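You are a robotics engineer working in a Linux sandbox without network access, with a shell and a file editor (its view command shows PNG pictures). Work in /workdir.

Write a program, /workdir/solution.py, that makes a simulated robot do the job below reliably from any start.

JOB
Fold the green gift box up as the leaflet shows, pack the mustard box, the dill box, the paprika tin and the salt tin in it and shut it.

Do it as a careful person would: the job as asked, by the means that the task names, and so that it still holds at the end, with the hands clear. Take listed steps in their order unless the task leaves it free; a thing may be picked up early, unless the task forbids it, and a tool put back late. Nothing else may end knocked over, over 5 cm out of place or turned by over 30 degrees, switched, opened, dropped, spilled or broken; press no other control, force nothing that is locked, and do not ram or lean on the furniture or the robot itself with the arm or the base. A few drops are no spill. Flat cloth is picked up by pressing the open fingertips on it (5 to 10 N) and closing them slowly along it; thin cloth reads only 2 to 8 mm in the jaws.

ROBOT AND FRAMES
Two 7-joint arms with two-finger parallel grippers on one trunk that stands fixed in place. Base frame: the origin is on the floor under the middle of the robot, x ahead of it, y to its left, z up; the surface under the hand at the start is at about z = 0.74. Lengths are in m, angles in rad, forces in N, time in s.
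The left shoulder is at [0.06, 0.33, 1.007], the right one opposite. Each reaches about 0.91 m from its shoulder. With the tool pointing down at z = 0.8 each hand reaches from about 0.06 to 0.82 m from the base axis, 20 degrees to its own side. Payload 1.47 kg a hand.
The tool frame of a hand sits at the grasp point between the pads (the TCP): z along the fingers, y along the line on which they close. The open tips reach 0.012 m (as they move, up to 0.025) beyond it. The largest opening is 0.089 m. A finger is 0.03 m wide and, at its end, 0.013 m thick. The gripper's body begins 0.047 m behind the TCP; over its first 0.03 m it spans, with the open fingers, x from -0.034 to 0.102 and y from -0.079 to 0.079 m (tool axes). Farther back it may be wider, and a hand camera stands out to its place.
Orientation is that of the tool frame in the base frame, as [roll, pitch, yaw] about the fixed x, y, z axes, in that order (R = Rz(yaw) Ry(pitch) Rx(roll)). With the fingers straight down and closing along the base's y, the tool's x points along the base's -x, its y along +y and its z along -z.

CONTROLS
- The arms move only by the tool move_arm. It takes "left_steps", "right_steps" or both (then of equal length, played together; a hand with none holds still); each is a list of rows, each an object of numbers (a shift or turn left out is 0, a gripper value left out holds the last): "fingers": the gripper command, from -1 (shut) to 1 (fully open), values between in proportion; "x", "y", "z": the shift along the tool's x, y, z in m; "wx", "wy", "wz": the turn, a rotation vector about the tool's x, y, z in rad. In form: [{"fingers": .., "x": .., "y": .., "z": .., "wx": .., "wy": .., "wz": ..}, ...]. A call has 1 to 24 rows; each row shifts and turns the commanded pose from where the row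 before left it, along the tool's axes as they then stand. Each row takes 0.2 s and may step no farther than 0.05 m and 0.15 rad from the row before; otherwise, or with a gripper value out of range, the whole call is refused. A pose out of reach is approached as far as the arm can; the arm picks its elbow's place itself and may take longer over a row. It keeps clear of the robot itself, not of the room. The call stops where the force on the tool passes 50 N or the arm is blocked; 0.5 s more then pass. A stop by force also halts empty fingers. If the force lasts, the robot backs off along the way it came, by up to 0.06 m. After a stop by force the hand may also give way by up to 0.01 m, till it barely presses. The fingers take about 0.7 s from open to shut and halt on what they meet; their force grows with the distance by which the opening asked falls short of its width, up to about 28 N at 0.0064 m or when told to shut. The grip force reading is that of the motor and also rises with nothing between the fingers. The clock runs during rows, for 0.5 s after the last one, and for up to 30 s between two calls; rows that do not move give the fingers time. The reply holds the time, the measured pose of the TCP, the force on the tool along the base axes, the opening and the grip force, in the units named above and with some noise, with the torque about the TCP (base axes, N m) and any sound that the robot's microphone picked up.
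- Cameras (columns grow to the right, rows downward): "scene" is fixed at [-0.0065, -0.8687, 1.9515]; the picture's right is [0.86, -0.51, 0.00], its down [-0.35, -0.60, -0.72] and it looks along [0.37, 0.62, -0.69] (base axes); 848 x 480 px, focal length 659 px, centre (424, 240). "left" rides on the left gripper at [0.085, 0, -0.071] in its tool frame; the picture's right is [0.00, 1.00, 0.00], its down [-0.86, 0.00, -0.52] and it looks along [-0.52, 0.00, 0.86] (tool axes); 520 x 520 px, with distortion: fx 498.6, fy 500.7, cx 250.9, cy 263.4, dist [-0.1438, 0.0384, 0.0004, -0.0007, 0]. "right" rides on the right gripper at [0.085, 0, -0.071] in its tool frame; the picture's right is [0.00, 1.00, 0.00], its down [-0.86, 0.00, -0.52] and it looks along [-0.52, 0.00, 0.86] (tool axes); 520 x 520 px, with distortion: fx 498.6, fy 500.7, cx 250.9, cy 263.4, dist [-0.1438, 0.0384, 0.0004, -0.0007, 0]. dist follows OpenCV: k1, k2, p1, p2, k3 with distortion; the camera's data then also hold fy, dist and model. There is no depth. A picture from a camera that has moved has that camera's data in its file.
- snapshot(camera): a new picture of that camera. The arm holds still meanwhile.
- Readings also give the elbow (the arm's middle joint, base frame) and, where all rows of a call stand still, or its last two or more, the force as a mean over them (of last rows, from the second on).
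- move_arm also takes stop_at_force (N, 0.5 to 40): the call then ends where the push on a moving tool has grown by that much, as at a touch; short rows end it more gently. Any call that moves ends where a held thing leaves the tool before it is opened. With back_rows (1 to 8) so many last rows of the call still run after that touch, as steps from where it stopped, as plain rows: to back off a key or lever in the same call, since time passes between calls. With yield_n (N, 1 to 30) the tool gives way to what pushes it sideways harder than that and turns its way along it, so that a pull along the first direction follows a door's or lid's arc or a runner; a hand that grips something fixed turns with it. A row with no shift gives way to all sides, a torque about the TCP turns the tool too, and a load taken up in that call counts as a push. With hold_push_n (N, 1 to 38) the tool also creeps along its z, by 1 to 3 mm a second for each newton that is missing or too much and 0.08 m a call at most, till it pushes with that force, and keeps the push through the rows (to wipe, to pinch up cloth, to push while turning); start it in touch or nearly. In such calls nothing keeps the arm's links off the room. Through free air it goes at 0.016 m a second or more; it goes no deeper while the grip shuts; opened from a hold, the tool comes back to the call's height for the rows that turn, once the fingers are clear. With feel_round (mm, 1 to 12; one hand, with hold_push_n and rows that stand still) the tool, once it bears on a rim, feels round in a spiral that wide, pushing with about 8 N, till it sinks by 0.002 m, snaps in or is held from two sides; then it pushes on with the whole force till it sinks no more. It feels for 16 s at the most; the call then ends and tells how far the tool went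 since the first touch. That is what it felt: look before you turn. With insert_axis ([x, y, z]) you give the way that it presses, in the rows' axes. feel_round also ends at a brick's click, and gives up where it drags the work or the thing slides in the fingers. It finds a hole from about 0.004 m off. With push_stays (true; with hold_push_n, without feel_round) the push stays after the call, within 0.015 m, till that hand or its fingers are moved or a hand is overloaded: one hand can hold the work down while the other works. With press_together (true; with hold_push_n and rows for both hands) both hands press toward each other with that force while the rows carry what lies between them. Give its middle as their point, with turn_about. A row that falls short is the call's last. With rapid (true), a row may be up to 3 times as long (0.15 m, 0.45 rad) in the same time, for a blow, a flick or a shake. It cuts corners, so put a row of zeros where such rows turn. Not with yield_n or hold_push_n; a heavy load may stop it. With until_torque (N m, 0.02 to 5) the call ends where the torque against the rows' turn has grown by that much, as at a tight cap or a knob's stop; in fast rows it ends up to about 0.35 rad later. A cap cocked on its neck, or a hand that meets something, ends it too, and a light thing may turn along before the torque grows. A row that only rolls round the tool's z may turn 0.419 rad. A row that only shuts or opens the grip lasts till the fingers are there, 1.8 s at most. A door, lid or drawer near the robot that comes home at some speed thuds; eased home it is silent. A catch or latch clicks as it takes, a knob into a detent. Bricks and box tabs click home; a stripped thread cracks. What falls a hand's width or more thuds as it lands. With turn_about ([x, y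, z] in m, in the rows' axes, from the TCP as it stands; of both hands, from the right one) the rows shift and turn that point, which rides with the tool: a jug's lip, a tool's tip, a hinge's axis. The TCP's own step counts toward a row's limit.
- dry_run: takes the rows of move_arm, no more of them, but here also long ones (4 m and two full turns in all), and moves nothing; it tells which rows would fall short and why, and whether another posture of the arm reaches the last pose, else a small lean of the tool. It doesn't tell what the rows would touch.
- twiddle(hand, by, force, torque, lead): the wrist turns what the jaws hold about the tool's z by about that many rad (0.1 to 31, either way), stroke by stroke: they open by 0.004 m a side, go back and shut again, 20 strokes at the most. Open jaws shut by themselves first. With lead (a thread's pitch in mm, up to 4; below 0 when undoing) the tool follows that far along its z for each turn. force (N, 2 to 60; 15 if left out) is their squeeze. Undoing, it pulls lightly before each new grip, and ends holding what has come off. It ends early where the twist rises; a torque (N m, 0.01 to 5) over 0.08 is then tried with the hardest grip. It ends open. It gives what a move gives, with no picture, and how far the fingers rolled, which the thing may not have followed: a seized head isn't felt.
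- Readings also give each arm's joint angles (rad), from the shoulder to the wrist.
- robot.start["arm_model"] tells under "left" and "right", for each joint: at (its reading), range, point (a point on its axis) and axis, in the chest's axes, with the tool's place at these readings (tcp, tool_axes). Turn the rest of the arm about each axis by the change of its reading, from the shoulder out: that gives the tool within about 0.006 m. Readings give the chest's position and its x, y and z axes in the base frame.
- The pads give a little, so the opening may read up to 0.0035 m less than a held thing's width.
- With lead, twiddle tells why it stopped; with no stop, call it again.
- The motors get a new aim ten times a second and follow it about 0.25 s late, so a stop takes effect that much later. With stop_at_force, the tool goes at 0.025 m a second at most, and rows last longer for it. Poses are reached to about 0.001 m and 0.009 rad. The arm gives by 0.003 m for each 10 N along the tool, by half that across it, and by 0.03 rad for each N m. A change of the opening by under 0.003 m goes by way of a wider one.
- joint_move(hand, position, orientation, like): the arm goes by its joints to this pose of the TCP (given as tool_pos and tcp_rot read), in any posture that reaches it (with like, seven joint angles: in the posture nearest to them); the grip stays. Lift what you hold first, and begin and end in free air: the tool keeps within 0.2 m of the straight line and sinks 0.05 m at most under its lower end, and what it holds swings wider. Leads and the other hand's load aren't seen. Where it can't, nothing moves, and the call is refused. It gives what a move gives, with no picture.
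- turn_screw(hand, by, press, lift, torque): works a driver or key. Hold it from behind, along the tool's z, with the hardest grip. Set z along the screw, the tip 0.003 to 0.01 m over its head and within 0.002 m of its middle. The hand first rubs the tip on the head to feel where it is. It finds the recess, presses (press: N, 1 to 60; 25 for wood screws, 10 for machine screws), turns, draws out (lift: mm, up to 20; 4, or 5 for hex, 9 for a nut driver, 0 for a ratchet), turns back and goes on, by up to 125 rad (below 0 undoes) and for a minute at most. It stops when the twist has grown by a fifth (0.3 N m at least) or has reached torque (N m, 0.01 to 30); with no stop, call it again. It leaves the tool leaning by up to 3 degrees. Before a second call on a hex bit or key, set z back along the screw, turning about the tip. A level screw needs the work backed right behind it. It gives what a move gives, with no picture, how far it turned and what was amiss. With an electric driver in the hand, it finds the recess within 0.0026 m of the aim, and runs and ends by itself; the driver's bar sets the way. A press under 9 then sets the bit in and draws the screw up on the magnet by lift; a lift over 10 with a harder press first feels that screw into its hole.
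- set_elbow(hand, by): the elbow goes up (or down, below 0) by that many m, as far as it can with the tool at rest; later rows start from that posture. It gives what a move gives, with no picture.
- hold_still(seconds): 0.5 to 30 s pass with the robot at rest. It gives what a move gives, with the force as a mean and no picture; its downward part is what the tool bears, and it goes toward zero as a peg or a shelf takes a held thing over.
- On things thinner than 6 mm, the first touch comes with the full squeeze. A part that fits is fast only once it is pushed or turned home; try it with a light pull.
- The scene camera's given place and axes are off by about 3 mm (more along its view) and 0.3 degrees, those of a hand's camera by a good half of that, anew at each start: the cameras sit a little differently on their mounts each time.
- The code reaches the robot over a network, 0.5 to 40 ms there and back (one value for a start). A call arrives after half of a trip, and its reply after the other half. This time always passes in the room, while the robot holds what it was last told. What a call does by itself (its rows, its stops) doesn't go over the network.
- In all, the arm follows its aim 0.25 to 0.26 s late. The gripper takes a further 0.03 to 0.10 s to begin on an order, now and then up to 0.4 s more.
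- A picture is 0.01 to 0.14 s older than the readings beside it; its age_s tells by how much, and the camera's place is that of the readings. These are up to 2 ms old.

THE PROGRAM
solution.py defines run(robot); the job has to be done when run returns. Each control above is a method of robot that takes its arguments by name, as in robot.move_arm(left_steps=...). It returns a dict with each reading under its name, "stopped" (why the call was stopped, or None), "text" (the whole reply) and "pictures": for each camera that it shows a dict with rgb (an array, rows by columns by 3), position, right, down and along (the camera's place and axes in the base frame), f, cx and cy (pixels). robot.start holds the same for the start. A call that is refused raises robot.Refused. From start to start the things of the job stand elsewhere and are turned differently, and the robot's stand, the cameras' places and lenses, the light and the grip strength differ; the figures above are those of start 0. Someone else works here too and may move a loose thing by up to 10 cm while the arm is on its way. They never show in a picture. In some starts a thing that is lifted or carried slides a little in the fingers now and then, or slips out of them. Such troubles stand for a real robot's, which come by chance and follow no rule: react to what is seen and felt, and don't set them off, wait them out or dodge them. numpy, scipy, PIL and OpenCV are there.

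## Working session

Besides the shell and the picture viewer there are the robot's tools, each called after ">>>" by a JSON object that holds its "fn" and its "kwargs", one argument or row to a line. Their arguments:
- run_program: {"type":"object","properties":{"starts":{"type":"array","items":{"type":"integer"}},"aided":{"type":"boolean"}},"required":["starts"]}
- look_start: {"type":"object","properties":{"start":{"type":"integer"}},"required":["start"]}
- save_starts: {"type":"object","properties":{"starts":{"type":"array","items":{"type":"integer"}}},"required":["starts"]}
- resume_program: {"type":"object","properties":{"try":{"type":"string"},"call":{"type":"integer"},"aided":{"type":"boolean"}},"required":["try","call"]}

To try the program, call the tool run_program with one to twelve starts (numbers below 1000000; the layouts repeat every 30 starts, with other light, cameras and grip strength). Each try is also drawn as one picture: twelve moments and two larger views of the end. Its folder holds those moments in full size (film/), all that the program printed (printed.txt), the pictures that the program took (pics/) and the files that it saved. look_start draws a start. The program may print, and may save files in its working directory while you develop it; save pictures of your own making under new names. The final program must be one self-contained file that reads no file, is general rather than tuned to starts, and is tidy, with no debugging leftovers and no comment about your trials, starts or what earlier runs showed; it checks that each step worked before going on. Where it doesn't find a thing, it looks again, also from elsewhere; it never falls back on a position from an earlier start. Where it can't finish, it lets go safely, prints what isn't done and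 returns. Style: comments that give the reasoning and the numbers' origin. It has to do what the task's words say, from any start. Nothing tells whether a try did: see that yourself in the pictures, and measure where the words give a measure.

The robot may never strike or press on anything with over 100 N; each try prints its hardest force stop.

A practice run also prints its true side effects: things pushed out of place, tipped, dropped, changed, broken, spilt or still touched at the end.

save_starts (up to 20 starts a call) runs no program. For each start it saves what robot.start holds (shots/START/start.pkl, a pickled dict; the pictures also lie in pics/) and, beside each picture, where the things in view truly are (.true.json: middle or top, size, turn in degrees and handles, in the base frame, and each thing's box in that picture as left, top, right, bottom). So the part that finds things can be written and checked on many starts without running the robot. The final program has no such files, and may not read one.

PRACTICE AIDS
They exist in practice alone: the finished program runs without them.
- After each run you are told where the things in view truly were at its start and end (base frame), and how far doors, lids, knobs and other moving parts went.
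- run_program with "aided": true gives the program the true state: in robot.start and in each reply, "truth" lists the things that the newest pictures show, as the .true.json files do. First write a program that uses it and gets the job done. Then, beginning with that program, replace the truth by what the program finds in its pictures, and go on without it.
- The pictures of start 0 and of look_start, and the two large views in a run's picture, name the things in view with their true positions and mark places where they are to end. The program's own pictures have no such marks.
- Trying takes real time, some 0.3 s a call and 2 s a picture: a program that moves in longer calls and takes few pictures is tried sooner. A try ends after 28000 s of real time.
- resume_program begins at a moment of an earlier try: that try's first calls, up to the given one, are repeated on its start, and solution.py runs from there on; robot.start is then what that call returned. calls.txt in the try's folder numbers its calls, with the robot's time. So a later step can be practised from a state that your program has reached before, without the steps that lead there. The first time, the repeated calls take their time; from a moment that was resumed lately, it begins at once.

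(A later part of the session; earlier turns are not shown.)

```bash
cd /workdir; ls; ls dev runs src; wc -l src/*.py; cat src/a_geometry.py
```

```text
dev
pics
runs
shots
solution.py
src
start0
dev:
comp.py
d_steps_old.py
data.py
e2.py
e3.py
e4.py
e5.py
e6.py
e7.py
ed.py
edges.json
edges.py
fake.py
fk.py
grid.py
hand.py
lay.py
lg.sh
lib0.py
lib1.py
m.png
mk.sh
model.txt
mont.py
ortho.png
ortho.py
ortho_raw.png
pl.sh
plan.py
planA.py
sheet.py
sheet0.png
sheet12.png
sheet18.png
sheet24.png
sheet6.png
smoke_exp.py
src_026
src_029
src_pre_scene
src_vis1
sum.sh
top.py
v0.py
vv.py
x1.py
x2.py
x3.py
x4.py
x5.py
x6.py
z_dev_old.py

runs:
002_start1
004_start0
005_start0
006_start18
007_start18
008_start18
010_start18
010_start48
010_start78
011_start18
011_start48
011_start78
012_start18
012_start48
012_start78
013_start16
013_start46
013_start76
014_start16
015_start16
016_start16
017_start16
018_start16
019_start16
020_start16
020_start46
021_start16
021_start46
022_start16
023_start16
024_start16
025_start16
026_start16
027_start34
027_start37
027_start39
027_start42
027_start43
027_start51
027_start55
027_start59
028_start0
028_start13
028_start16
028_start20
028_start29
028_start5
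029_start0
029_start16
029_start20
029_start29
030_start13
030_start4
031_start0
031_start13
031_start16
031_start20
031_start29
031_start6

src:
a_geometry.py
b_arms.py
c_vision.py
d_scene.py
e_steps.py
f_job.py
y_fixed.py
z_dev.py
  179 src/a_geometry.py
  305 src/b_arms.py
  298 src/c_vision.py
  171 src/d_scene.py
  703 src/e_steps.py
  103 src/f_job.py
    2 src/y_fixed.py
  123 src/z_dev.py
 1884 total
import functools
import itertools
import math
import re
from collections import namedtuple

import cv2
import numpy as np
from scipy.optimize import least_squares
from scipy.spatial.transform import Rotation

# ---------------------------------------------------------------------------
# Geometry. Lengths are in mm and angles in degrees; only the class Arms talks
# to the robot in m and rad.
# ---------------------------------------------------------------------------

U, V, UP = np.eye(3)
OTHER = {"left": "right", "right": "left"}
TABLE = 740.0       # height of the table's top

# A pose of the TCP, and the opening that goes with it (None: as it is).
Pose = namedtuple("Pose", "p R opening", defaults=[None])


class Failed(Exception):
    """A step could not be done."""


def sin(a):
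    return math.sin(math.radians(a))


def cos(a):
    return math.cos(math.radians(a))


def wrap(a):
    return (a + 180) % 360 - 180


def vec(*v):
    return np.array(v, float)


def unit(v):
    return np.asarray(v, float) / np.linalg.norm(v)


def turn(axis, angle):
    return cv2.Rodrigues(unit(axis) * math.radians(angle))[0]


def turn_between(R0, R1):
    """The rotation vector (rad, in the axes of R0) that leads from R0 to R1."""
    return cv2.Rodrigues(R0.T @ R1)[0].ravel()


def between_poses(a, b, share):
    return Pose(a.p + share * (b.p - a.p), a.R @ cv2.Rodrigues(share * turn_between(a.R, b.R))[0])


def axes(z, x):
    """Tool axes with the fingers along z and the camera as near to x as can be."""
    z = unit(z)
    x = unit(np.asarray(x, float) - z * np.dot(x, z))
    return np.column_stack([x, np.cross(z, x), z])


def leaning(towards, angle):
    """The fingers' direction when the wrist leans from upright towards a level direction."""
    return -unit([towards[0], towards[1], 0]) * sin(angle) - UP * cos(angle)


def tip_length(opening):
    """How far the tips stand beyond the TCP. They ride on 55 mm links: 12 mm open, 24.5 mm shut."""
    return math.sqrt(55 ** 2 - (opening / 2 - 9) ** 2) - 29.76


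def shifted(pose, by):
    return pose._replace(p=pose.p + by)


def swung(pose, spot, axis, angle):
    """The pose turned about a spot that is given in its own axes."""
    arm, R = pose.R @ spot, turn(axis, angle)
    return pose._replace(p=pose.p + arm - R @ arm, R=R @ pose.R)


def backed(pose, by):
    """The pose drawn back along its own fingers."""
    return shifted(pose, -by * pose.R[:, 2])


# ---------------------------------------------------------------------------
# The blank, measured in rectified pictures. Box axes: u to the right, v towards
# the lid, w up, from the middle of the floor's underside.
# ---------------------------------------------------------------------------

CARD = 3.0                          # thickness; the creases lie half way up
HALF_U, HALF_V = 98.0, 56.5         # creases round the floor
WALL = 61.0                         # height of front and back wall
EAR_U = 95.0                        # creases of the ears
SIDE, STRIP, INNER = 61.5, 6.8, 59.2    # outer wall, wall top, inner wall
LID, TUCK = 110.0, 54.5
WING_U = 87.5                       # creases of the lid's wings
FLAP_U = HALF_U + SIDE + STRIP + INNER      # end of a flat side flap
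TUCK_V = HALF_V + WALL + LID + TUCK         # end of the flat tuck flap

# A panel hangs on its parent by a crease; `out` is the way it points while flat.
Panel = namedtuple("Panel", "parent crease out outline")


def blank_panels():
    def mirrored(half):
        return half + [(-u, v) for u, v in reversed(half)]

    top_v, lid_v = HALF_V + WALL, HALF_V + WALL + LID
    notch = [(11 * cos(a), 11 * sin(a) - top_v) for a in (0, 30, 60, 80)]
    panels = {
        "floor": Panel(None, None, None, mirrored([(HALF_U, -HALF_V), (HALF_U, HALF_V)])),
        "front": Panel("floor", (0, -HALF_V), (0, -1), mirrored([(EAR_U, -HALF_V), (EAR_U, -top_v)] + notch)),
        "back": Panel("floor", (0, HALF_V), (0, 1), mirrored([(EAR_U, HALF_V), (EAR_U, top_v)])),
        "lid": Panel("back", (0, top_v), (0, 1), mirrored([(WING_U, top_v), (WING_U, lid_v)])),
        "tuck": Panel("lid", (0, lid_v), (0, 1),
                      mirrored([(82.5, lid_v), (82.5, 262), (80, 272), (72.5, 279.5), (62.5, TUCK_V)])),
    }
    ear = [(EAR_U, 59.5), (143.5, 59.5), (147.5, 63.5), (147.5, 100), (123, 114.5), (EAR_U, 114.5)]
    wing = [(WING_U, 119), (103, 124.5), (121, 139.5), (139, 166), (139, 202), (WING_U, 220)]
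    for s in (-1, 1):
        for wall, f in (("front", -1), ("back", 1)):
            panels[wall + " ear", s] = Panel(wall, (s * EAR_U, 0), (s, 0), [(s * u, f * v) for u, v in ear])
        panels["wing", s] = Panel("lid", (s * WING_U, 0), (s, 0), [(s * u, v) for u, v in wing])
        parent, u = "floor", HALF_U
        for name, width, near, far in (("outer", SIDE, 57.5, 57.5), ("strip", STRIP, 53.5, 53.5), ("inner", INNER, 53.5, 50.5)):
            outline = [(s * u, -near), (s * (u + width), -far), (s * (u + width), far), (s * u, near)]
            panels[name, s] = Panel(parent, (s * u, 0), (s, 0), outline)
            parent, u = (name, s), u + width
    return panels


PANELS = blank_panels()


class Box:
    """Where the box lies and how far each crease is folded (0 is flat, inwards counts up)."""

    def __init__(self, x, y, yaw, folds=None):
        self.x, self.y, self.yaw = x, y, yaw
        self.folds = dict(folds or {})
        self.origin = vec(x, y, TABLE)
        self.R = turn(UP, yaw)

    def at(self, x, y, yaw):
        return Box(x, y, yaw, self.folds)

    def folded(self, folds):
        return Box(self.x, self.y, self.yaw, {**self.folds, **folds})

    def to_base(self, points):
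        return np.asarray(points, float) @ self.R.T + self.origin

    def from_base(self, points):
        return (np.asarray(points, float) - self.origin) @ self.R

    def frames(self):
        """For each panel (R, t), which take its points on the flat blank to the base frame."""
        frames = {"floor": (self.R, self.origin)}
        for name, panel in PANELS.items():
            if panel.parent:
                R, t = frames[panel.parent]
                crease = vec(*panel.crease, CARD / 2)
                fold = turn((panel.out[1], -panel.out[0], 0), self.folds.get(name, 0.0))
                frames[name] = (R @ fold, t + R @ (crease - fold @ crease))
        return frames

    def pose(self, point, z, x, opening, spot=(0, 0)):
        """The pose that puts a spot of the fingertips (tool x, y) on a point; all in box axes."""
        R = self.R @ axes(z, x)
        return Pose(self.to_base(point) - R @ vec(*spot, tip_length(opening)), R, opening)
```

```bash
cd /workdir; cat src/b_arms.py
```

```text
# ---------------------------------------------------------------------------
# The arms: their reach, the room they take, and their moves.
# ---------------------------------------------------------------------------

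EASY, DOABLE = 0.9, 1.4     # strains of an arm: one to plan for, and one to put up with


class Chain:
    """The kinematics of one arm, from the model that the robot gives."""

    def __init__(self, model, chest, chest_axes):
        A = np.array(chest_axes, float).T
        self.zero = np.array(model["at"])
        self.low, self.high = (np.array(model["range"]) + (0.1, -0.1)).T
        self.points = 1000 * (np.array(model["point"]) @ A.T + chest)
        self.axes = np.array([unit(A @ a) for a in model["axis"]])
        self.tcp = 1000 * (A @ model["tcp"] + chest)
        self.R = Rotation.from_matrix(A @ np.array(model["tool_axes"]).T).as_matrix()
        self.shoulder = self.points[0]
        self.twists = np.zeros((7, 4, 4))       # how points move as each joint begins to turn
        self.twists[:, :3, :3] = np.cross(np.eye(3), self.axes[:, None])
        self.twists[:, :3, 3] = np.cross(self.points, self.axes)

    def forward(self, q):
        """The TCP's pose, and for each joint the matrix that takes its link from the model's place to its own."""
        angles = (q - self.zero)[:, None, None]
        links = np.eye(4) + np.sin(angles) * self.twists + (1 - np.cos(angles)) * (self.twists @ self.twists)
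        for i in range(1, 7):
            links[i] = links[i - 1] @ links[i]
        R, t = links[6, :3, :3], links[6, :3, 3]
        return Pose(R @ self.tcp + t, R @ self.R), links

    def jacobian(self, q):
        """The TCP's pose, and how fast it shifts (in m) and turns as each joint turns."""
        pose, links = self.forward(q)
        R, t = links[:, :3, :3], links[:, :3, 3]
        shifts = R @ (self.twists[:, :3, :3] @ ((pose.p - t)[:, None] @ R).transpose(0, 2, 1) + self.twists[:, :3, 3:])
        return pose, shifts[:, :, 0].T / 1000, (R @ self.axes[:, :, None])[:, :, 0].T

    def near(self, pose, q):
        """Joint angles for the pose, found from q, with the elbow up; None if there are none."""
        q = np.array(q, float)
        for i in range(40):
            now, shifts, turns = self.jacobian(q)
            miss = np.concatenate([(pose.p - now.p) / 1000, 0.3 * now.R @ turn_between(now.R, pose.R)])
            J = np.vstack([shifts, 0.3 * turns])
            inverse = J.T @ np.linalg.inv(J @ J.T + 1e-4 * np.eye(6))
            step = inverse @ miss
            if i < 30:      # the spare freedom goes to untwisting the upper arm, which lifts the elbow
                spare = np.eye(7)[2] - inverse @ J[:, 2]
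                step -= (q[2] + step[2]) * spare / max(spare[2], 0.3)
            size = np.abs(step).max()
            q = np.clip(q + step * 0.5 / max(size, 0.5), self.low, self.high)
            if size < 2e-3:
                break
        return q if np.linalg.norm(miss) < 3e-3 else None

    def strain(self, q):
        """Low for an easy posture: elbow up and bent, wrist away from its stops."""
        return (2 * abs(q[2]) + 0.2 * abs(q[4]) + 0.1 * abs(q[6]) + 3 * max(0, abs(q[6]) - 2.7)
                + 3 * max(0, 0.95 - q[3]) + 2 * max(0, 0.3 - q[5]))

    def solve(self, pose):
        """The easiest posture for the pose, or None."""
        d = pose.p - 250 * pose.R[:, 2] - self.shoulder
        if np.linalg.norm(d) > 740:     # upper arm 293, forearm 351, wrist offset 76
            return None
        swing = math.atan2(d[1], d[0]) * self.axes[0][2]
        found = [self.near(pose, [swing, 0.2, 0, 1.8, 0, 1.2, roll]) for roll in (-1.6, 1.6)]
        return min((q for q in found if q is not None), key=self.strain, default=None)

    def follow(self, poses):
        """Postures along a path, or None if some part of it is out of reach."""
        postures = [self.solve(poses[0])]
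        for pose in poses[1:]:
            if postures[-1] is not None:
                postures.append(self.near(pose, postures[-1]))
        return None if postures[-1] is None else postures

    def balls(self, q, opening):
        """Balls that fill out the hand and the forearm."""
        pose, links = self.forward(q)
        elbow, wrist = (links[i, :3] @ (*self.points[i], 1) for i in (3, 5))
        return np.vstack([hand_balls(pose._replace(opening=opening)), np.linspace((*wrist, 55), (*elbow, 55), 5)])


def hand_balls(pose):
    """Balls (x, y, z, radius) that fill out the wrist, the camera and the fingers; sized from pictures."""
    h, t = pose.opening / 2, tip_length(pose.opening)
    balls = [(0, 0, -160, 48), (0, 0, -220, 52), (-40, 0, -98, 27), (88, 0, -85, 22), (60, 0, -105, 15)]
    for s in (-1, 1):
        balls += [(0, s * (h + 4), t - 12, 14), (0, s * (h + 8), t - 34, 16), (0, s * (h + 19), t - 54, 16),
                  (0, s * 68, -54, 14), (0, s * 64, -78, 18), (0, s * 24, -72, 27), (0, s * 16, -112, 38)]
    balls = np.array(balls, float)
    balls[:, :3] = balls[:, :3] @ pose.R.T + pose.p
    return balls


# A block is something to keep clear of: its middle, its axes and its half sizes.
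Block = namedtuple("Block", "middle R half")


def card_blocks(box, names=PANELS):
    blocks, frames = [], box.frames()
    for name in names:
        (R, t), outline = frames[name], np.array(PANELS[name].outline)
        low, high = np.r_[outline.min(0), 0], np.r_[outline.max(0), CARD]
        blocks.append(Block(R @ (low + high) / 2 + t, R, (high - low) / 2))
    return blocks


def gap_to_blocks(balls, blocks):
    middles, Rs, halves = (np.array(part) for part in zip(*blocks))
    local = np.einsum("bnj,bjk->bnk", balls[None, :, :3] - middles[:, None], Rs)
    outside = np.maximum(np.abs(local) - halves[:, None], 0)
    return (np.linalg.norm(outside, axis=2) - balls[:, 3]).min()


def gap_between(balls, others):
    apart = np.linalg.norm(balls[:, None, :3] - others[None, :, :3], axis=2)
    return (apart - balls[:, 3:] - others[:, 3]).min()


class Arms:
    """Turns paths of poses into the robot's rows and keeps track of where the arms are aimed."""

    def __init__(self, robot):
        self.robot = robot
        self.reading = start = robot.start
        self.chains = {hand: Chain(start["arm_model"][hand], start["chest position"], start["chest axes"])
                       for hand in OTHER}
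        self.aim = {hand: self.pose(hand) for hand in OTHER}
        self.unsure = set()     # hands whose aim the robot has moved by itself
        self.holding = {}       # the force (a vector) with which a hand holds the work down
        self.clicks = 0         # how many have been heard

    def call(self, control, **arguments):
        reply = getattr(self.robot, control)(**arguments)
        self.clicks += str(reply.get("heard")).count("click")
        return reply

    def pose(self, hand):
        R = Rotation.from_euler("xyz", self.reading[hand + "_tcp_rot"]).as_matrix()
        return Pose(1000 * np.array(self.reading[hand + "_tool_pos"]), R)

    def opening(self, hand):
        return 1000 * self.reading[hand + "_opening"]

    def tip(self, hand):
        pose = self.pose(hand)
        return pose.p + pose.R[:, 2] * tip_length(self.opening(hand))

    def force(self, hand):
        return np.array(self.reading.get(hand + "_mean force", self.reading[hand + "_ft_force"]))

    def joints(self, hand):
        return np.array(self.reading[hand + "_joint angles"])

    def balls(self, hand):
        return self.chains[hand].balls(self.joints(hand), self.opening(hand))

    def give(self, hand):
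        """The matrix of how far the hand gives, in mm for each newton: each joint by 1 mrad for a N m, and
        0.26 mm on top of that (fitted to pushes on a table). It does not give straight along the force."""
        shifts = self.chains[hand].jacobian(self.joints(hand))[1]
        return shifts @ shifts.T + 0.26 * np.eye(3)

    def steps(self, hand, path, speed):
        """The path cut into poses a row apart: `speed` mm and 0.14 rad at most (the robot allows 0.15)."""
        last, steps = self.aim[hand], []
        for pose in path:
            angle = np.linalg.norm(turn_between(last.R, pose.R))
            n = max(1, math.ceil(np.linalg.norm(pose.p - last.p) / speed), math.ceil(angle / 0.14))
            steps += [between_poses(last, pose, k / n)._replace(opening=pose.opening) for k in range(1, n + 1)]
            last = pose
        return steps

    def send(self, hand, steps, **options):
        """One call of move_arm. Returns why it stopped, or None."""
        rows, last = [], self.aim[hand]
        self.holding.pop(hand, None)
        for pose in steps:
            values = np.r_[last.R.T @ (pose.p - last.p) / 1000, turn_between(last.R, pose.R)]
            rows.append(dict(zip(("x", "y", "z", "wx", "wy", "wz"), values.tolist())))
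            if pose.opening is not None:
                rows[-1]["fingers"] = float(np.clip(pose.opening / 44.5 - 1, -1, 1))
            last = pose
        self.reading = self.call("move_arm", **{hand + "_steps": rows}, **options)
        stopped, fell_short = self.reading["stopped"], "out of reach" in self.reading["text"]
        if fell_short and not stopped and np.linalg.norm(self.pose(hand).p - last.p) > 10:
            stopped = "sent out of its reach"
        # Rows count from the robot's own aim, which can't be read. The pose shows it to about 1 mm,
        # and less well under a load, so a reading is only blended in unless the robot has moved the aim.
        force = self.force(hand)
        loaded = np.linalg.norm(force) > 1.5
        share = 1.0 if stopped or fell_short or hand in self.unsure else 0.0 if loaded else 0.4
        self.aim[hand] = between_poses(last, shifted(self.pose(hand), -self.give(hand) @ force * loaded), share)
        if not loaded:
            self.unsure.discard(hand)
        # A jolt on either hand ends the push of the one that holds the work down; it is then taken up anew.
        other = OTHER[hand]
        if other in self.holding and self.force(other)[2] < -0.5 * self.holding[other][2]:
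            self.aim[other] = self.pose(other)
            self.hold_down(other, self.holding[other])
        return stopped

    def move(self, hand, path, speed=45, holding=False):
        """Follows the path. Card that both fingers touched counts as a held thing, and the robot
        halts when it leaves them; unless something is meant to be held, the move then goes on."""
        steps = self.steps(hand, path, speed)
        while steps:
            stopped = self.send(hand, steps[:24])
            if not stopped:
                steps = steps[24:]
            elif "held thing" in stopped and not holding or f"({OTHER[hand]} hand)" in stopped:
                row = re.search(r"row (\d+)", stopped)
                steps = self.steps(hand, steps[min(int(row.group(1)) if row else 24, 24, len(steps)) - 1:], speed)
            else:
                raise Failed(f"the {hand} hand was {stopped}")

    def hold_down(self, hand, force):
        self.push(hand, [self.aim[hand]] * 12, force, push_stays=True)
        self.holding[hand] = force

    def push(self, hand, path, force, in_touch=True, **options):
        """Follows a short path while pushing with a steady force.

        In touch, the aim has to creep the way that the arm gives, or the force would come out askew."""
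        axis = unit(self.give(hand) @ force if in_touch else force)
        steps = self.steps(hand, path, 45)
        self.unsure.add(hand)
        stopped = self.send(hand, steps, hold_push_n=float(force @ axis), insert_axis=(self.aim[hand].R.T @ axis).tolist(), **options)
        if not stopped:
            self.aim[hand] = self.aim[hand]._replace(R=steps[-1].R)

    def touch(self, hand, pose, newtons=2):
        """Creeps towards the pose; true if something was met on the way."""
        return bool(self.send(hand, self.steps(hand, [pose], 2)[:24], stop_at_force=newtons))

    def grip(self, hand, opening):
        """Sets the fingers and returns the opening at which they came to rest."""
        self.move(hand, [self.aim[hand]._replace(opening=opening)])
        return self.opening(hand)

    def wait(self, seconds):
        self.reading = self.call("hold_still", seconds=seconds)

    def travel(self, hand, goal, blocks, holding=False):
        """Goes through free air to the pose, clear of the blocks and of the other arm.

        The way is planned in joint angles, so that the wrist unwinds the right way round and
        the elbow stays up; it is then sent as rows."""
        chain, others = self.chains[hand], self.balls(OTHER[hand])
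        opening = max(self.opening(hand), goal.opening or 0)
        first, last = self.joints(hand), chain.solve(goal)
        if last is None or gap_between(chain.balls(last, opening), others) < 0:
            raise Failed(f"the {hand} hand cannot get to {goal.p.round()}")

        def between(q0, q1):
            n = math.ceil(max(np.abs(q1 - q0).max() / 0.05, 1))
            return [q0 + (q1 - q0) * k / n for k in range(1, n + 1)]

        def gap(q):
            balls = chain.balls(q, opening)
            return min(gap_to_blocks(balls, blocks), gap_between(balls, others) - 15)

        def drawn_back(q):
            """The posture itself, and ones with the hand drawn back, higher or nearer to the shoulder."""
            pose = chain.forward(q)[0]
            home = unit((chain.shoulder - pose.p) * [1, 1, 0])
            found = [chain.near(shifted(backed(pose, back), UP * up + home * nearer), q) for back, up, nearer
                     in ((70, 0, 0), (0, 90, 20), (0, 60, 120), (90, 90, 40), (0, 180, 60), (0, 260, 140))]
            return [q] + [v for v in found if v is not None]

        def length(way):
            return sum(np.abs(b - a).max() for a, b in zip(way, way[1:]))

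        # The ends may lie closer to the work than the 25 mm wanted on the way.
        ends = [(chain.forward(q)[0].p, gap(q) - 3) for q in (first, last)]

        def clear(q):
            p = chain.forward(q)[0].p
            return gap(q) >= min(25, *(least + 0.1 * np.linalg.norm(p - end) for end, least in ends))

        ways = sorted(([first, a, b, last] for a in drawn_back(first) for b in drawn_back(last)), key=length)
        for way in ways:
            postures = [q for a, b in zip(way, way[1:]) if a is not b for q in between(a, b)]
            if all(map(clear, postures)):
                break
        else:
            raise Failed(f"no free way for the {hand} hand to {goal.p.round()}")
        path = [chain.forward(q)[0]._replace(opening=goal.opening) for q in postures[:-1]]
        self.move(hand, thinned(self.aim[hand], path + [goal]), holding=holding)


def thinned(start, path):
    """Leaves out poses of a dense path as long as each row stays within the robot's limits."""
    kept = [start]
    for pose, following in zip(path, path[1:]):
        if (np.linalg.norm(following.p - kept[-1].p) > 45
                or np.linalg.norm(turn_between(kept[-1].R, following.R)) > 0.14):
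            kept.append(pose)
    return kept[1:] + path[-1:]
```

```bash
cd /workdir; cat src/c_vision.py; cat src/d_scene.py
```

```text
# ---------------------------------------------------------------------------
# Seeing. A thing is found by its colour, and then measured by fitting the
# silhouette of its known shape to the pictures.
# ---------------------------------------------------------------------------

AGREED = 0.7        # a silhouette that fits agrees to 0.9 or more, a wrong one to about 0.3


def ramp(values, no, yes):
    """0 at `no` and beyond, 1 at `yes` and beyond."""
    return np.clip((values - no) / (yes - no), 0, 1)


def square(size):
    return np.ones((size, size), np.uint8)


def filled(shape, polygons):
    image = np.zeros(shape, np.uint8)
    for polygon in polygons:
        cv2.fillPoly(image, [np.round(16 * polygon).astype(np.int32)], 1, shift=4)
    return np.float32(image)


class Picture:
    """A picture without its lens distortion. Its colours are kept as logarithms of ratios,
    which shadows and the exposure leave alone."""

    def __init__(self, data, robot_balls, shift):
        self.R = np.array([data["right"], data["down"], data["along"]])
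        self.place = 1000 * np.array(data["position"]) + shift @ self.R
        self.K = np.array([[data["f"], 0, data["cx"]], [0, data.get("fy", data["f"]), data["cy"]], [0, 0, 1]])
        rgb = cv2.undistort(np.float32(data["rgb"]), self.K, np.array(data.get("dist", np.zeros(5)), float))
        self.rgb = cv2.GaussianBlur(rgb, (0, 0), 0.7)
        red, green, blue = cv2.split(np.log(self.rgb + 4))
        self.red_green, self.green_blue, self.light = red - green, green - blue, (red + green + blue) / 3
        self.seen = np.ones(red.shape, np.float32)      # 0 where the robot is in the way
        for ball in robot_balls:
            depth = (ball[:3] - self.place) @ self.R[2]
            if depth > 1.6 * ball[3]:
                middle = self.pixels(ball[:3]).round().astype(int).tolist()
                cv2.circle(self.seen, middle, round(1.5 * ball[3] * data["f"] / depth), 0, -1)

    def pixels(self, points):
        seen_from_here = (np.asarray(points) - self.place) @ self.R.T @ self.K.T
        return seen_from_here[..., :2] / np.maximum(seen_from_here[..., 2:], 5)

    def middle(self, z):
        """Where the line of sight meets a level plane."""
        return self.place + self.R[2] * (z - self.place[2]) / self.R[2, 2]

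    def silhouette(self, faces):
        return filled(self.seen.shape, map(self.pixels, faces))


class Map:
    """A level plane from above: 1 where some picture shows the colour, -1 where none does,
    0 where nothing is seen. Unless told otherwise, it covers all that the arms can reach."""

    def __init__(self, pictures, colour, z, middle=(620, 25), half=(380, 775), cell=3.0):
        self.cell = cell
        self.x, self.y = np.meshgrid(*(np.arange(m - h, m + h, cell) for m, h in zip(middle, half)))
        layers = []
        for picture in pictures:
            where = np.float32(picture.pixels(np.dstack([self.x, self.y, np.full(self.x.shape, z)])))
            image = np.where(picture.seen > 0, cv2.GaussianBlur(colour(picture), (0, 0), 1), np.float32("nan"))
            layers.append(cv2.remap(image, where, None, cv2.INTER_NEAREST, borderValue=math.nan))
        self.values = np.nan_to_num(2 * np.fmax.reduce(layers) - 1)

    def drawn(self, outlines, yaw, reach):
        """The outlines, turned by the yaw, as cells round the middle of a square of that reach."""
        half, fine = math.ceil(reach / self.cell), 3
        to_cells = turn(UP, yaw)[:2, :2].T * fine / self.cell
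        size = 2 * half + 1
        image = filled((fine * size,) * 2, (outline[:, :2] @ to_cells + fine * half + 1 for outline in outlines))
        return cv2.resize(image, (size, size), interpolation=cv2.INTER_AREA)

    def weighed(self, weights):
        return cv2.filter2D(self.values, -1, weights, borderType=cv2.BORDER_CONSTANT)

    def best(self, scores_at, yaws):
        """The best score, and its place (x, y, yaw)."""
        found = []
        for yaw in yaws:
            scores = scores_at(yaw)
            cell = scores.argmax()
            found.append((scores.flat[cell], vec(self.x.flat[cell], self.y.flat[cell], yaw)))
        return max(found, key=lambda item: item[0])

    def search(self, outlines, yaws):
        """The place at which a shape covers most of the colour and has least of it round about."""
        reach = max(np.linalg.norm(outline[:, :2], axis=1).max() for outline in outlines) + 5 * self.cell

        def scores_at(yaw):
            shape = self.drawn(outlines, yaw, reach)
            return self.weighed(2 * shape - cv2.dilate(shape, square(9)))

        return self.best(scores_at, yaws)[1]


class Fit:
    """Fits a shape to pictures. `faces(values, picture)` gives its faces for the values that are sought."""

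    def __init__(self, pictures, colour, faces):
        self.views = [(picture, colour(picture)) for picture in pictures]
        self.faces = faces

    def misfit(self, values, blur):
        """Where silhouette and colour differ, blurred over that many pixels. Its square is an area in pixels."""
        parts = []
        for picture, colour in self.views:
            differing = (picture.silhouette(self.faces(values, picture)) - colour) * picture.seen
            small = cv2.resize(differing, None, fx=1 / blur, fy=1 / blur, interpolation=cv2.INTER_AREA)
            parts.append(blur * cv2.GaussianBlur(small, (0, 0), 1).ravel())
        return np.concatenate(parts)

    def wrong_area(self, values):
        return float(np.square(self.misfit(values, 4)).sum())

    def refine(self, guess, steps, blurs):
        """Gauss-Newton from coarse to fine. A value's step moves its edge by about a pixel.
        A faint pull towards the guess keeps those values in place that the pictures don't show."""
        values, pull = np.array(guess, float), 0.02
        for blur in blurs:
            moves = np.diag(steps) * blur / 2
            for _ in range(6):
                J = np.array([self.misfit(values + move, blur) - self.misfit(values - move, blur) for move in moves]) / blur
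                change = np.linalg.solve(J @ J.T + (pull + 2 / blur) * np.eye(len(values)),
                                         -J @ self.misfit(values, blur) - pull * (values - guess) / steps)
                values += np.clip(change, -3 * blur, 3 * blur) * steps
                if np.abs(change).max() < 0.1 * blur:
                    break
        return values

    def agreement(self, values):
        """1 if all along the outline the colour is inside and not outside, 0 if the two don't differ."""
        good, length = 0.0, 0.0
        for picture, colour in self.views:
            shape = cv2.morphologyEx(picture.silhouette(self.faces(values, picture)), cv2.MORPH_CLOSE, square(7))
            inside = cv2.erode(shape, square(7)) - cv2.erode(shape, square(11))
            outside = cv2.dilate(shape, square(11)) - cv2.dilate(shape, square(7))
            good += ((inside * (colour > 0.5) + outside * (colour < 0.5)) * picture.seen).sum()
            length += ((inside + outside) * picture.seen).sum()
        return 2 * good / length - 1 if length > 400 else 0.0


# The card.

def card_colour(picture):
    """Red against green is about -0.4 on the card, 0 on grey things and 0.3 on the wood."""
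    card = np.float32((picture.red_green < -0.13) & (picture.green_blue > -0.04))
    # A threshold moves a blurred edge towards its darker side. Along the outline, the card's share
    # of each pixel is therefore taken from where the pixel lies between its neighbours.
    near = cv2.getStructuringElement(cv2.MORPH_ELLIPSE, (9, 9))
    green = picture.rgb[..., 1] - picture.rgb[..., 0]
    share = (green - cv2.erode(green, near)) / (cv2.morphologyEx(green, cv2.MORPH_GRADIENT, near) + 1e-3)
    return np.where(cv2.morphologyEx(card, cv2.MORPH_GRADIENT, near) > 0, ramp(share, 0.2, 0.8), card)


def card_faces(box, eye):
    """The side of each panel that is turned to the eye. The cut edges are brown and don't count."""
    faces = []
    for name, (R, t) in box.frames().items():
        outline = np.array(PANELS[name].outline)
        w = CARD if (eye - t) @ R[:, 2] > CARD / 2 else 0.0
        faces.append(np.c_[outline, np.full(len(outline), w)] @ R.T + t)
    return faces


PLACE_STEPS = [0.8, 0.8, 0.3]       # mm, mm, degrees: about a pixel each, seen from 0.4 m


def box_fit(pictures, box, creases=()):
    """The fit of the box's place and of these creases, the values to begin with, and the box for given values."""
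    def box_of(values):
        return box.at(*values[:3]).folded(dict(zip(creases, values[3:])))

    fit = Fit(pictures, card_colour, lambda values, picture: card_faces(box_of(values), picture.place))
    return fit, vec(box.x, box.y, box.yaw, *(box.folds.get(name, 0.0) for name in creases)), box_of


def measure_box(pictures, box, creases=()):
    """The box as the pictures show it, if it is roughly where it is thought to be; else None."""
    fit, values, box_of = box_fit(pictures, box)
    fit, values, box_of = box_fit(pictures, box_of(fit.refine(values, PLACE_STEPS, (16, 8))), creases)
    # A crease may be far from where it is thought to be; another angle has to fit clearly better.
    for i in range(3, len(values)):
        others = [np.r_[values[:i], angle, values[i + 1:]] for angle in range(-50, 111, 10)]
        panel = list(PANELS).index(creases[i - 3])
        others = [other for other in others if card_faces(box_of(other), UP)[panel][:, 2].min() > TABLE - 3]
        best = min(others, key=fit.wrong_area, default=values)
        if fit.wrong_area(best) < fit.wrong_area(values) - 250:
            values = best
    values = fit.refine(values, PLACE_STEPS + [0.6] * len(creases), (8, 4, 2))
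    return box_of(values) if fit.agreement(values) > AGREED else None


def search_box(pictures, box, yaws, creases=()):
    """The box wherever the pictures show it, or None."""
    place = Map(pictures, card_colour, TABLE + CARD).search(card_faces(box.at(0, 0, 0), 2000 * UP), yaws)
    return measure_box(pictures, box.at(*place), creases)


def box_moved(picture, box):
    """Whether a picture from close by fits a box that lies 2 to 10 cm off clearly better."""
    fit, values, _ = box_fit([picture], box)
    shifts = [r * vec(cos(a), sin(a), 0) for r in (20, 40, 70, 100) for a in range(0, 360, 30)]
    return min(fit.wrong_area(values + shift) for shift in shifts) < 0.5 * fit.wrong_area(values) - 2000


def calibrated(pictures, cameras, box):
    """The flat blank, and how far each camera is from its given place (along its own axes).

    That error is about 2 mm and turns with the hand, so views with different headings show it."""
    def faces(values, picture):
        shift = values[3:].reshape(-1, 3)[list(OTHER).index(cameras[pictures.index(picture)])]
        return [face - shift @ picture.R for face in card_faces(box.at(*values[:3]), picture.place)]

    fit = Fit(pictures, card_colour, faces)
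    values = fit.refine(np.r_[box.x, box.y, box.yaw, np.zeros(6)], PLACE_STEPS + [0.8, 0.8, 2.0] * 2, (8, 4, 2))
    if fit.agreement(values) < AGREED or np.abs(values[3:].reshape(-1, 3)[:, :2]).max() > 7:
        return None     # the blank was moved between the pictures
    return box.at(*values[:3]), dict(zip(OTHER, values[3:].reshape(-1, 3)))


# The table and the tray.

def wood_colour(picture):
    """Red against blue is 0.65 or more on the wood, and 0.4 at most on the tray and the floor."""
    return ramp(picture.red_green + picture.green_blue, 0.45, 0.62) * ramp(picture.green_blue - picture.red_green, 0.45, 0.3)


def table_edge(pictures):
    """The x of the table's front edge. Card may jut out over it and tells nothing."""
    wood, card = Map(pictures, wood_colour, TABLE), Map(pictures, card_colour, TABLE)
    wood_beyond = np.cumsum((wood.values * (card.values < 0)).sum(axis=0)[::-1])
    return wood.x[0, ::-1][wood_beyond.argmax()]


def rectangle(length, width):
    return np.array([(-1, -1), (1, -1), (1, 1), (-1, 1)]) * (length / 2, width / 2)


TRAY_SIZE = (270.0, 170.0, 12.0)
TRAY_FLOOR = 4.0


def search_tray(pictures, near):
    """The tray's place: the rectangle round the spices that is not wood."""
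    view = Map(pictures, lambda picture: 1 - wood_colour(picture), TABLE + TRAY_SIZE[2], near, (200, 200))
    return view.search([rectangle(*TRAY_SIZE[:2])], range(0, 180, 3))


# The spices. Each is 18 mm high and has a white label in the middle of its coloured top.
# The ramps reach from a white thing to the colour; glare leaves about half of that.

def mustard_colour(picture):
    return ramp(picture.green_blue - picture.red_green, 0.1, 0.5) * (picture.red_green > 0)


def dill_colour(picture):
    return ramp(picture.green_blue, 0.1, -0.3)


def paprika_colour(picture):
    return ramp(picture.red_green - picture.green_blue, 0.0, 0.5)


def salt_colour(picture):
    grey = ramp(np.abs(picture.red_green) + np.abs(picture.green_blue), 0.6, 0.4)
    return grey * ramp(np.float32(np.percentile(picture.light, 97)) - picture.light, 0.3, 1.3)


Spice = namedtuple("Spice", "colour outline label width round")
SPICE_HEIGHT = 18.0
SPICE_TOP = TABLE + TRAY_FLOOR + SPICE_HEIGHT
SPICE_BOX = rectangle(66, 42), rectangle(56, 16), 42.0, False
SPICE_TIN = np.array([(23 * cos(a), 23 * sin(a)) for a in range(0, 360, 15)]), rectangle(29, 11), 46.0, True
SPICES = {"mustard box": Spice(mustard_colour, *SPICE_BOX), "dill box": Spice(dill_colour, *SPICE_BOX),
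          "paprika tin": Spice(paprika_colour, *SPICE_TIN), "salt tin": Spice(salt_colour, *SPICE_TIN)}


def search_spice(picture, spice, top, near, reach):
    """The place (x, y, yaw) of a spice whose top is at this height, within reach of a spot; or None.

    The top must have more of the colour than both its label and its surroundings."""
    view = Map([picture], spice.colour, top, near[:2], (reach + 45,) * 2, 1.5)

    def scores_at(yaw):
        label, face, wider = (view.drawn([outline], yaw, 55) for outline in (spice.label, spice.outline, 1.35 * spice.outline))
        on_label, on_face, round_about = (view.weighed(part / part.sum()) for part in (label, face - label, wider - face))
        return np.sqrt(np.maximum(on_face - on_label, 0) * np.maximum(on_face - round_about, 0))

    score, place = view.best(scores_at, range(0, 180, 15))
    score, place = view.best(scores_at, np.arange(-8, 9, 2) + place[2])
    return place if score > 0.7 else None     # a spice scores 0.9 to 1.6, other things 0.5 at most


# ---------------------------------------------------------------------------
# The scene: what is known of the things on the table, and the ways to look at
# them and to get to them.
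# ---------------------------------------------------------------------------

SIDE_OF = {"left": 1, "right": -1}      # the sign of y on that hand's side


def view_pose(target, heading, towards, tilt):
    """The camera 430 mm from the target, from where it takes in the whole blank. The fingers point
    towards the heading, 31 degrees off the line of sight."""
    along = leaning(towards, tilt)
    R = axes(along, heading) @ turn(V, 31.2)
    return Pose(target - 430 * along - R @ vec(85, 0, -71), R, 89)


class Scene:
    def __init__(self, robot):
        self.arms = Arms(robot)
        self.shifts = dict.fromkeys(("left", "right", "scene"), np.zeros(3))
        self.busy = set()       # hands that are at work on something
        self.box = None
        self.edge = None        # x of the table's front edge
        self.tray = None        # x, y, yaw
        self.spices = {}        # x, y, yaw of those that have been found and not yet taken

    # Keeping clear.

    def obstacles(self):
        """The leaflet, which leans at the back of the table, and the tray with its spices."""
        blocks = []
        if self.edge is not None:
            R = turn(V, 20)
            blocks.append(Block(vec(self.edge + 410, 200, TABLE) + R @ (100, 0, 160), R, vec(100, 350, 160)))
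        if self.tray is not None:
            half = vec(*TRAY_SIZE[:2], SPICE_TOP - TABLE) / 2
            blocks.append(Block(vec(*self.tray[:2], TABLE + half[2]), turn(UP, self.tray[2]), half))
        return blocks

    def blocks(self):
        table = Block(vec(0, 0, TABLE - 50), np.eye(3), vec(2000, 2000, 50))
        return [table] + self.obstacles() + (card_blocks(self.box) if self.box else [])

    def rim(self):
        """The tray's rim as a string of small balls."""
        corners = rectangle(*TRAY_SIZE[:2]) @ turn(UP, self.tray[2])[:2, :2].T + self.tray[:2]
        return np.array([(*point, TABLE + 8, 3) for i in range(4) for point in np.linspace(corners[i - 1], corners[i], 25)])

    def tray_gap(self, box):
        return gap_to_blocks(self.rim(), card_blocks(box))

    def effort(self, hand, poses):
        """The arm's worst strain on its way through the poses; infinite if it can't get through."""
        chain = self.arms.chains[hand]
        if min(gap_to_blocks(hand_balls(pose), self.obstacles()) for pose in poses) < 8:
            return math.inf
        postures = chain.follow(poses)
        return max(map(chain.strain, postures)) if postures else math.inf

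    # Getting about.

    def park(self, hand):
        pose = Pose(vec(380, 440 * SIDE_OF[hand], 1040), axes(-UP, U))
        if np.linalg.norm(self.arms.aim[hand].p - pose.p) > 10:
            self.arms.travel(hand, pose, self.blocks())

    def go(self, hand, pose, holding=False):
        if OTHER[hand] not in self.busy:
            self.park(OTHER[hand])
        self.arms.travel(hand, pose, self.blocks(), holding)

    def reach(self, hand, pose, back=50):
        """Goes behind a pose at the box, makes sure that the box is still there, and comes up along the fingers."""
        self.go(hand, backed(pose, back))
        if box_moved(self.picture(hand), self.box):
            raise Failed("the box is no longer where it was")
        self.busy.add(hand)
        self.arms.move(hand, [pose], 25)

    def withdraw(self, hand, by=70):
        self.arms.move(hand, [backed(self.arms.aim[hand], by)])
        self.busy.discard(hand)

    def let_go(self):
        """Takes both hands off whatever they are doing; the one that holds the work down goes last."""
        for hand in sorted(self.busy, key=lambda hand: hand in self.arms.holding):
            if self.arms.opening(hand) > 1.5:
                self.arms.grip(hand, min(self.arms.opening(hand) + 25, 89))
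            self.withdraw(hand, 100)

    # Looking.

    def picture(self, camera):
        data = self.arms.call("snapshot", camera=camera)["pictures"][camera]
        return Picture(data, np.vstack([self.arms.balls(hand) for hand in OTHER]), self.shifts[camera])

    def look_at(self, hand, target, towards=None, least_tilt=0, turns=(0, 40, -40)):
        """A picture from as nearly above the target as the arm can manage, or None. The camera stands
        off towards the shoulder unless told otherwise."""
        chain, other = self.arms.chains[hand], OTHER[hand]
        away = unit((target - chain.shoulder) * [1, 1, 0])
        for tilt, angle in itertools.product(range(least_tilt, 46, 10), turns):
            pose = view_pose(target, turn(UP, angle) @ away, -away if towards is None else towards, tilt)
            q = chain.solve(pose)
            if q is None or chain.strain(q) > DOABLE:
                continue
            if other not in self.busy or gap_between(chain.balls(q, 89), self.arms.balls(other)) > 30:
                self.go(hand, pose)
                return self.picture(hand)
        return None

    def sweep(self, first=()):
        """Pictures of these spots, and then of the whole table, part by part."""
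        for x, y in [*first, *((620, y) for y in (-200, -450, 50, 300))]:
            picture = self.look_at("left" if y > 150 else "right", vec(x, y, TABLE))
            if picture:
                yield picture

    def find_blank(self):
        """Finds the flat blank, and with its help the cameras' errors and the table's edge."""
        def views():
            yield [self.picture(camera) for camera in self.shifts]
            for picture in self.sweep():
                yield [picture, self.picture("scene")]

        for pictures in views():
            self.box = search_box(pictures, Box(0, 0, 0), range(-180, 180, 6))
            if self.box:
                middle = self.box.to_base((0, 40, 0))
                pictures = [self.look_at("left", middle, turns=(110, -110)), self.look_at("left", middle), self.look_at("right", middle)]
                result = all(pictures) and calibrated(pictures, ("left", "left", "right"), self.box)
                if result:
                    self.box, shifts = result
                    self.shifts.update(shifts)
                    self.edge = table_edge(pictures)
                    return
        raise Failed("the flat box is not to be seen")

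    def find_spices(self, names, near):
        """Looks near a spot, then wherever one of them has turned up, then all over the table."""
        missing = list(names)
        for picture in self.sweep([near]):
            middle = picture.middle(SPICE_TOP)
            found = {name: search_spice(picture, SPICES[name], SPICE_TOP, middle, 230) for name in missing}
            self.spices.update({name: place for name, place in found.items() if place is not None})
            missing = [name for name in missing if found[name] is None]
            if not missing:
                return
        raise Failed(f"the {missing[0]} is not to be seen")

    def find_tray(self):
        """Finds the spices, which are first sought beside the blank, and the tray round them."""
        self.find_spices(SPICES, (self.edge + 230, self.box.y - 400))
        middle = np.mean([place[:2] for place in self.spices.values()], axis=0)
        self.tray = search_tray([next(self.sweep([middle]))], middle)

    def survey(self, hand, creases=(), least_tilt=0):
        """Measures anew where the box is and how far these creases are folded. Returns the picture."""
        for viewer, tilt in ((hand, least_tilt), (OTHER[hand], least_tilt), (hand, 30), (OTHER[hand], 30)):
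            corners = np.vstack(card_faces(self.box, UP))
            middle = (corners.min(0) + corners.max(0)) / 2
            picture = self.look_at(viewer, middle, vec(-0.5, SIDE_OF[viewer], 0), tilt) or self.look_at(viewer, middle)
            box = picture and (measure_box([picture], self.box, creases)
                               or search_box([picture], self.box, self.box.yaw + np.arange(-45, 46, 5), creases))
            if box:
                self.box = box
                return picture
            self.let_go()
        raise Failed("the box is not to be seen, or not in the shape that it should have")
```

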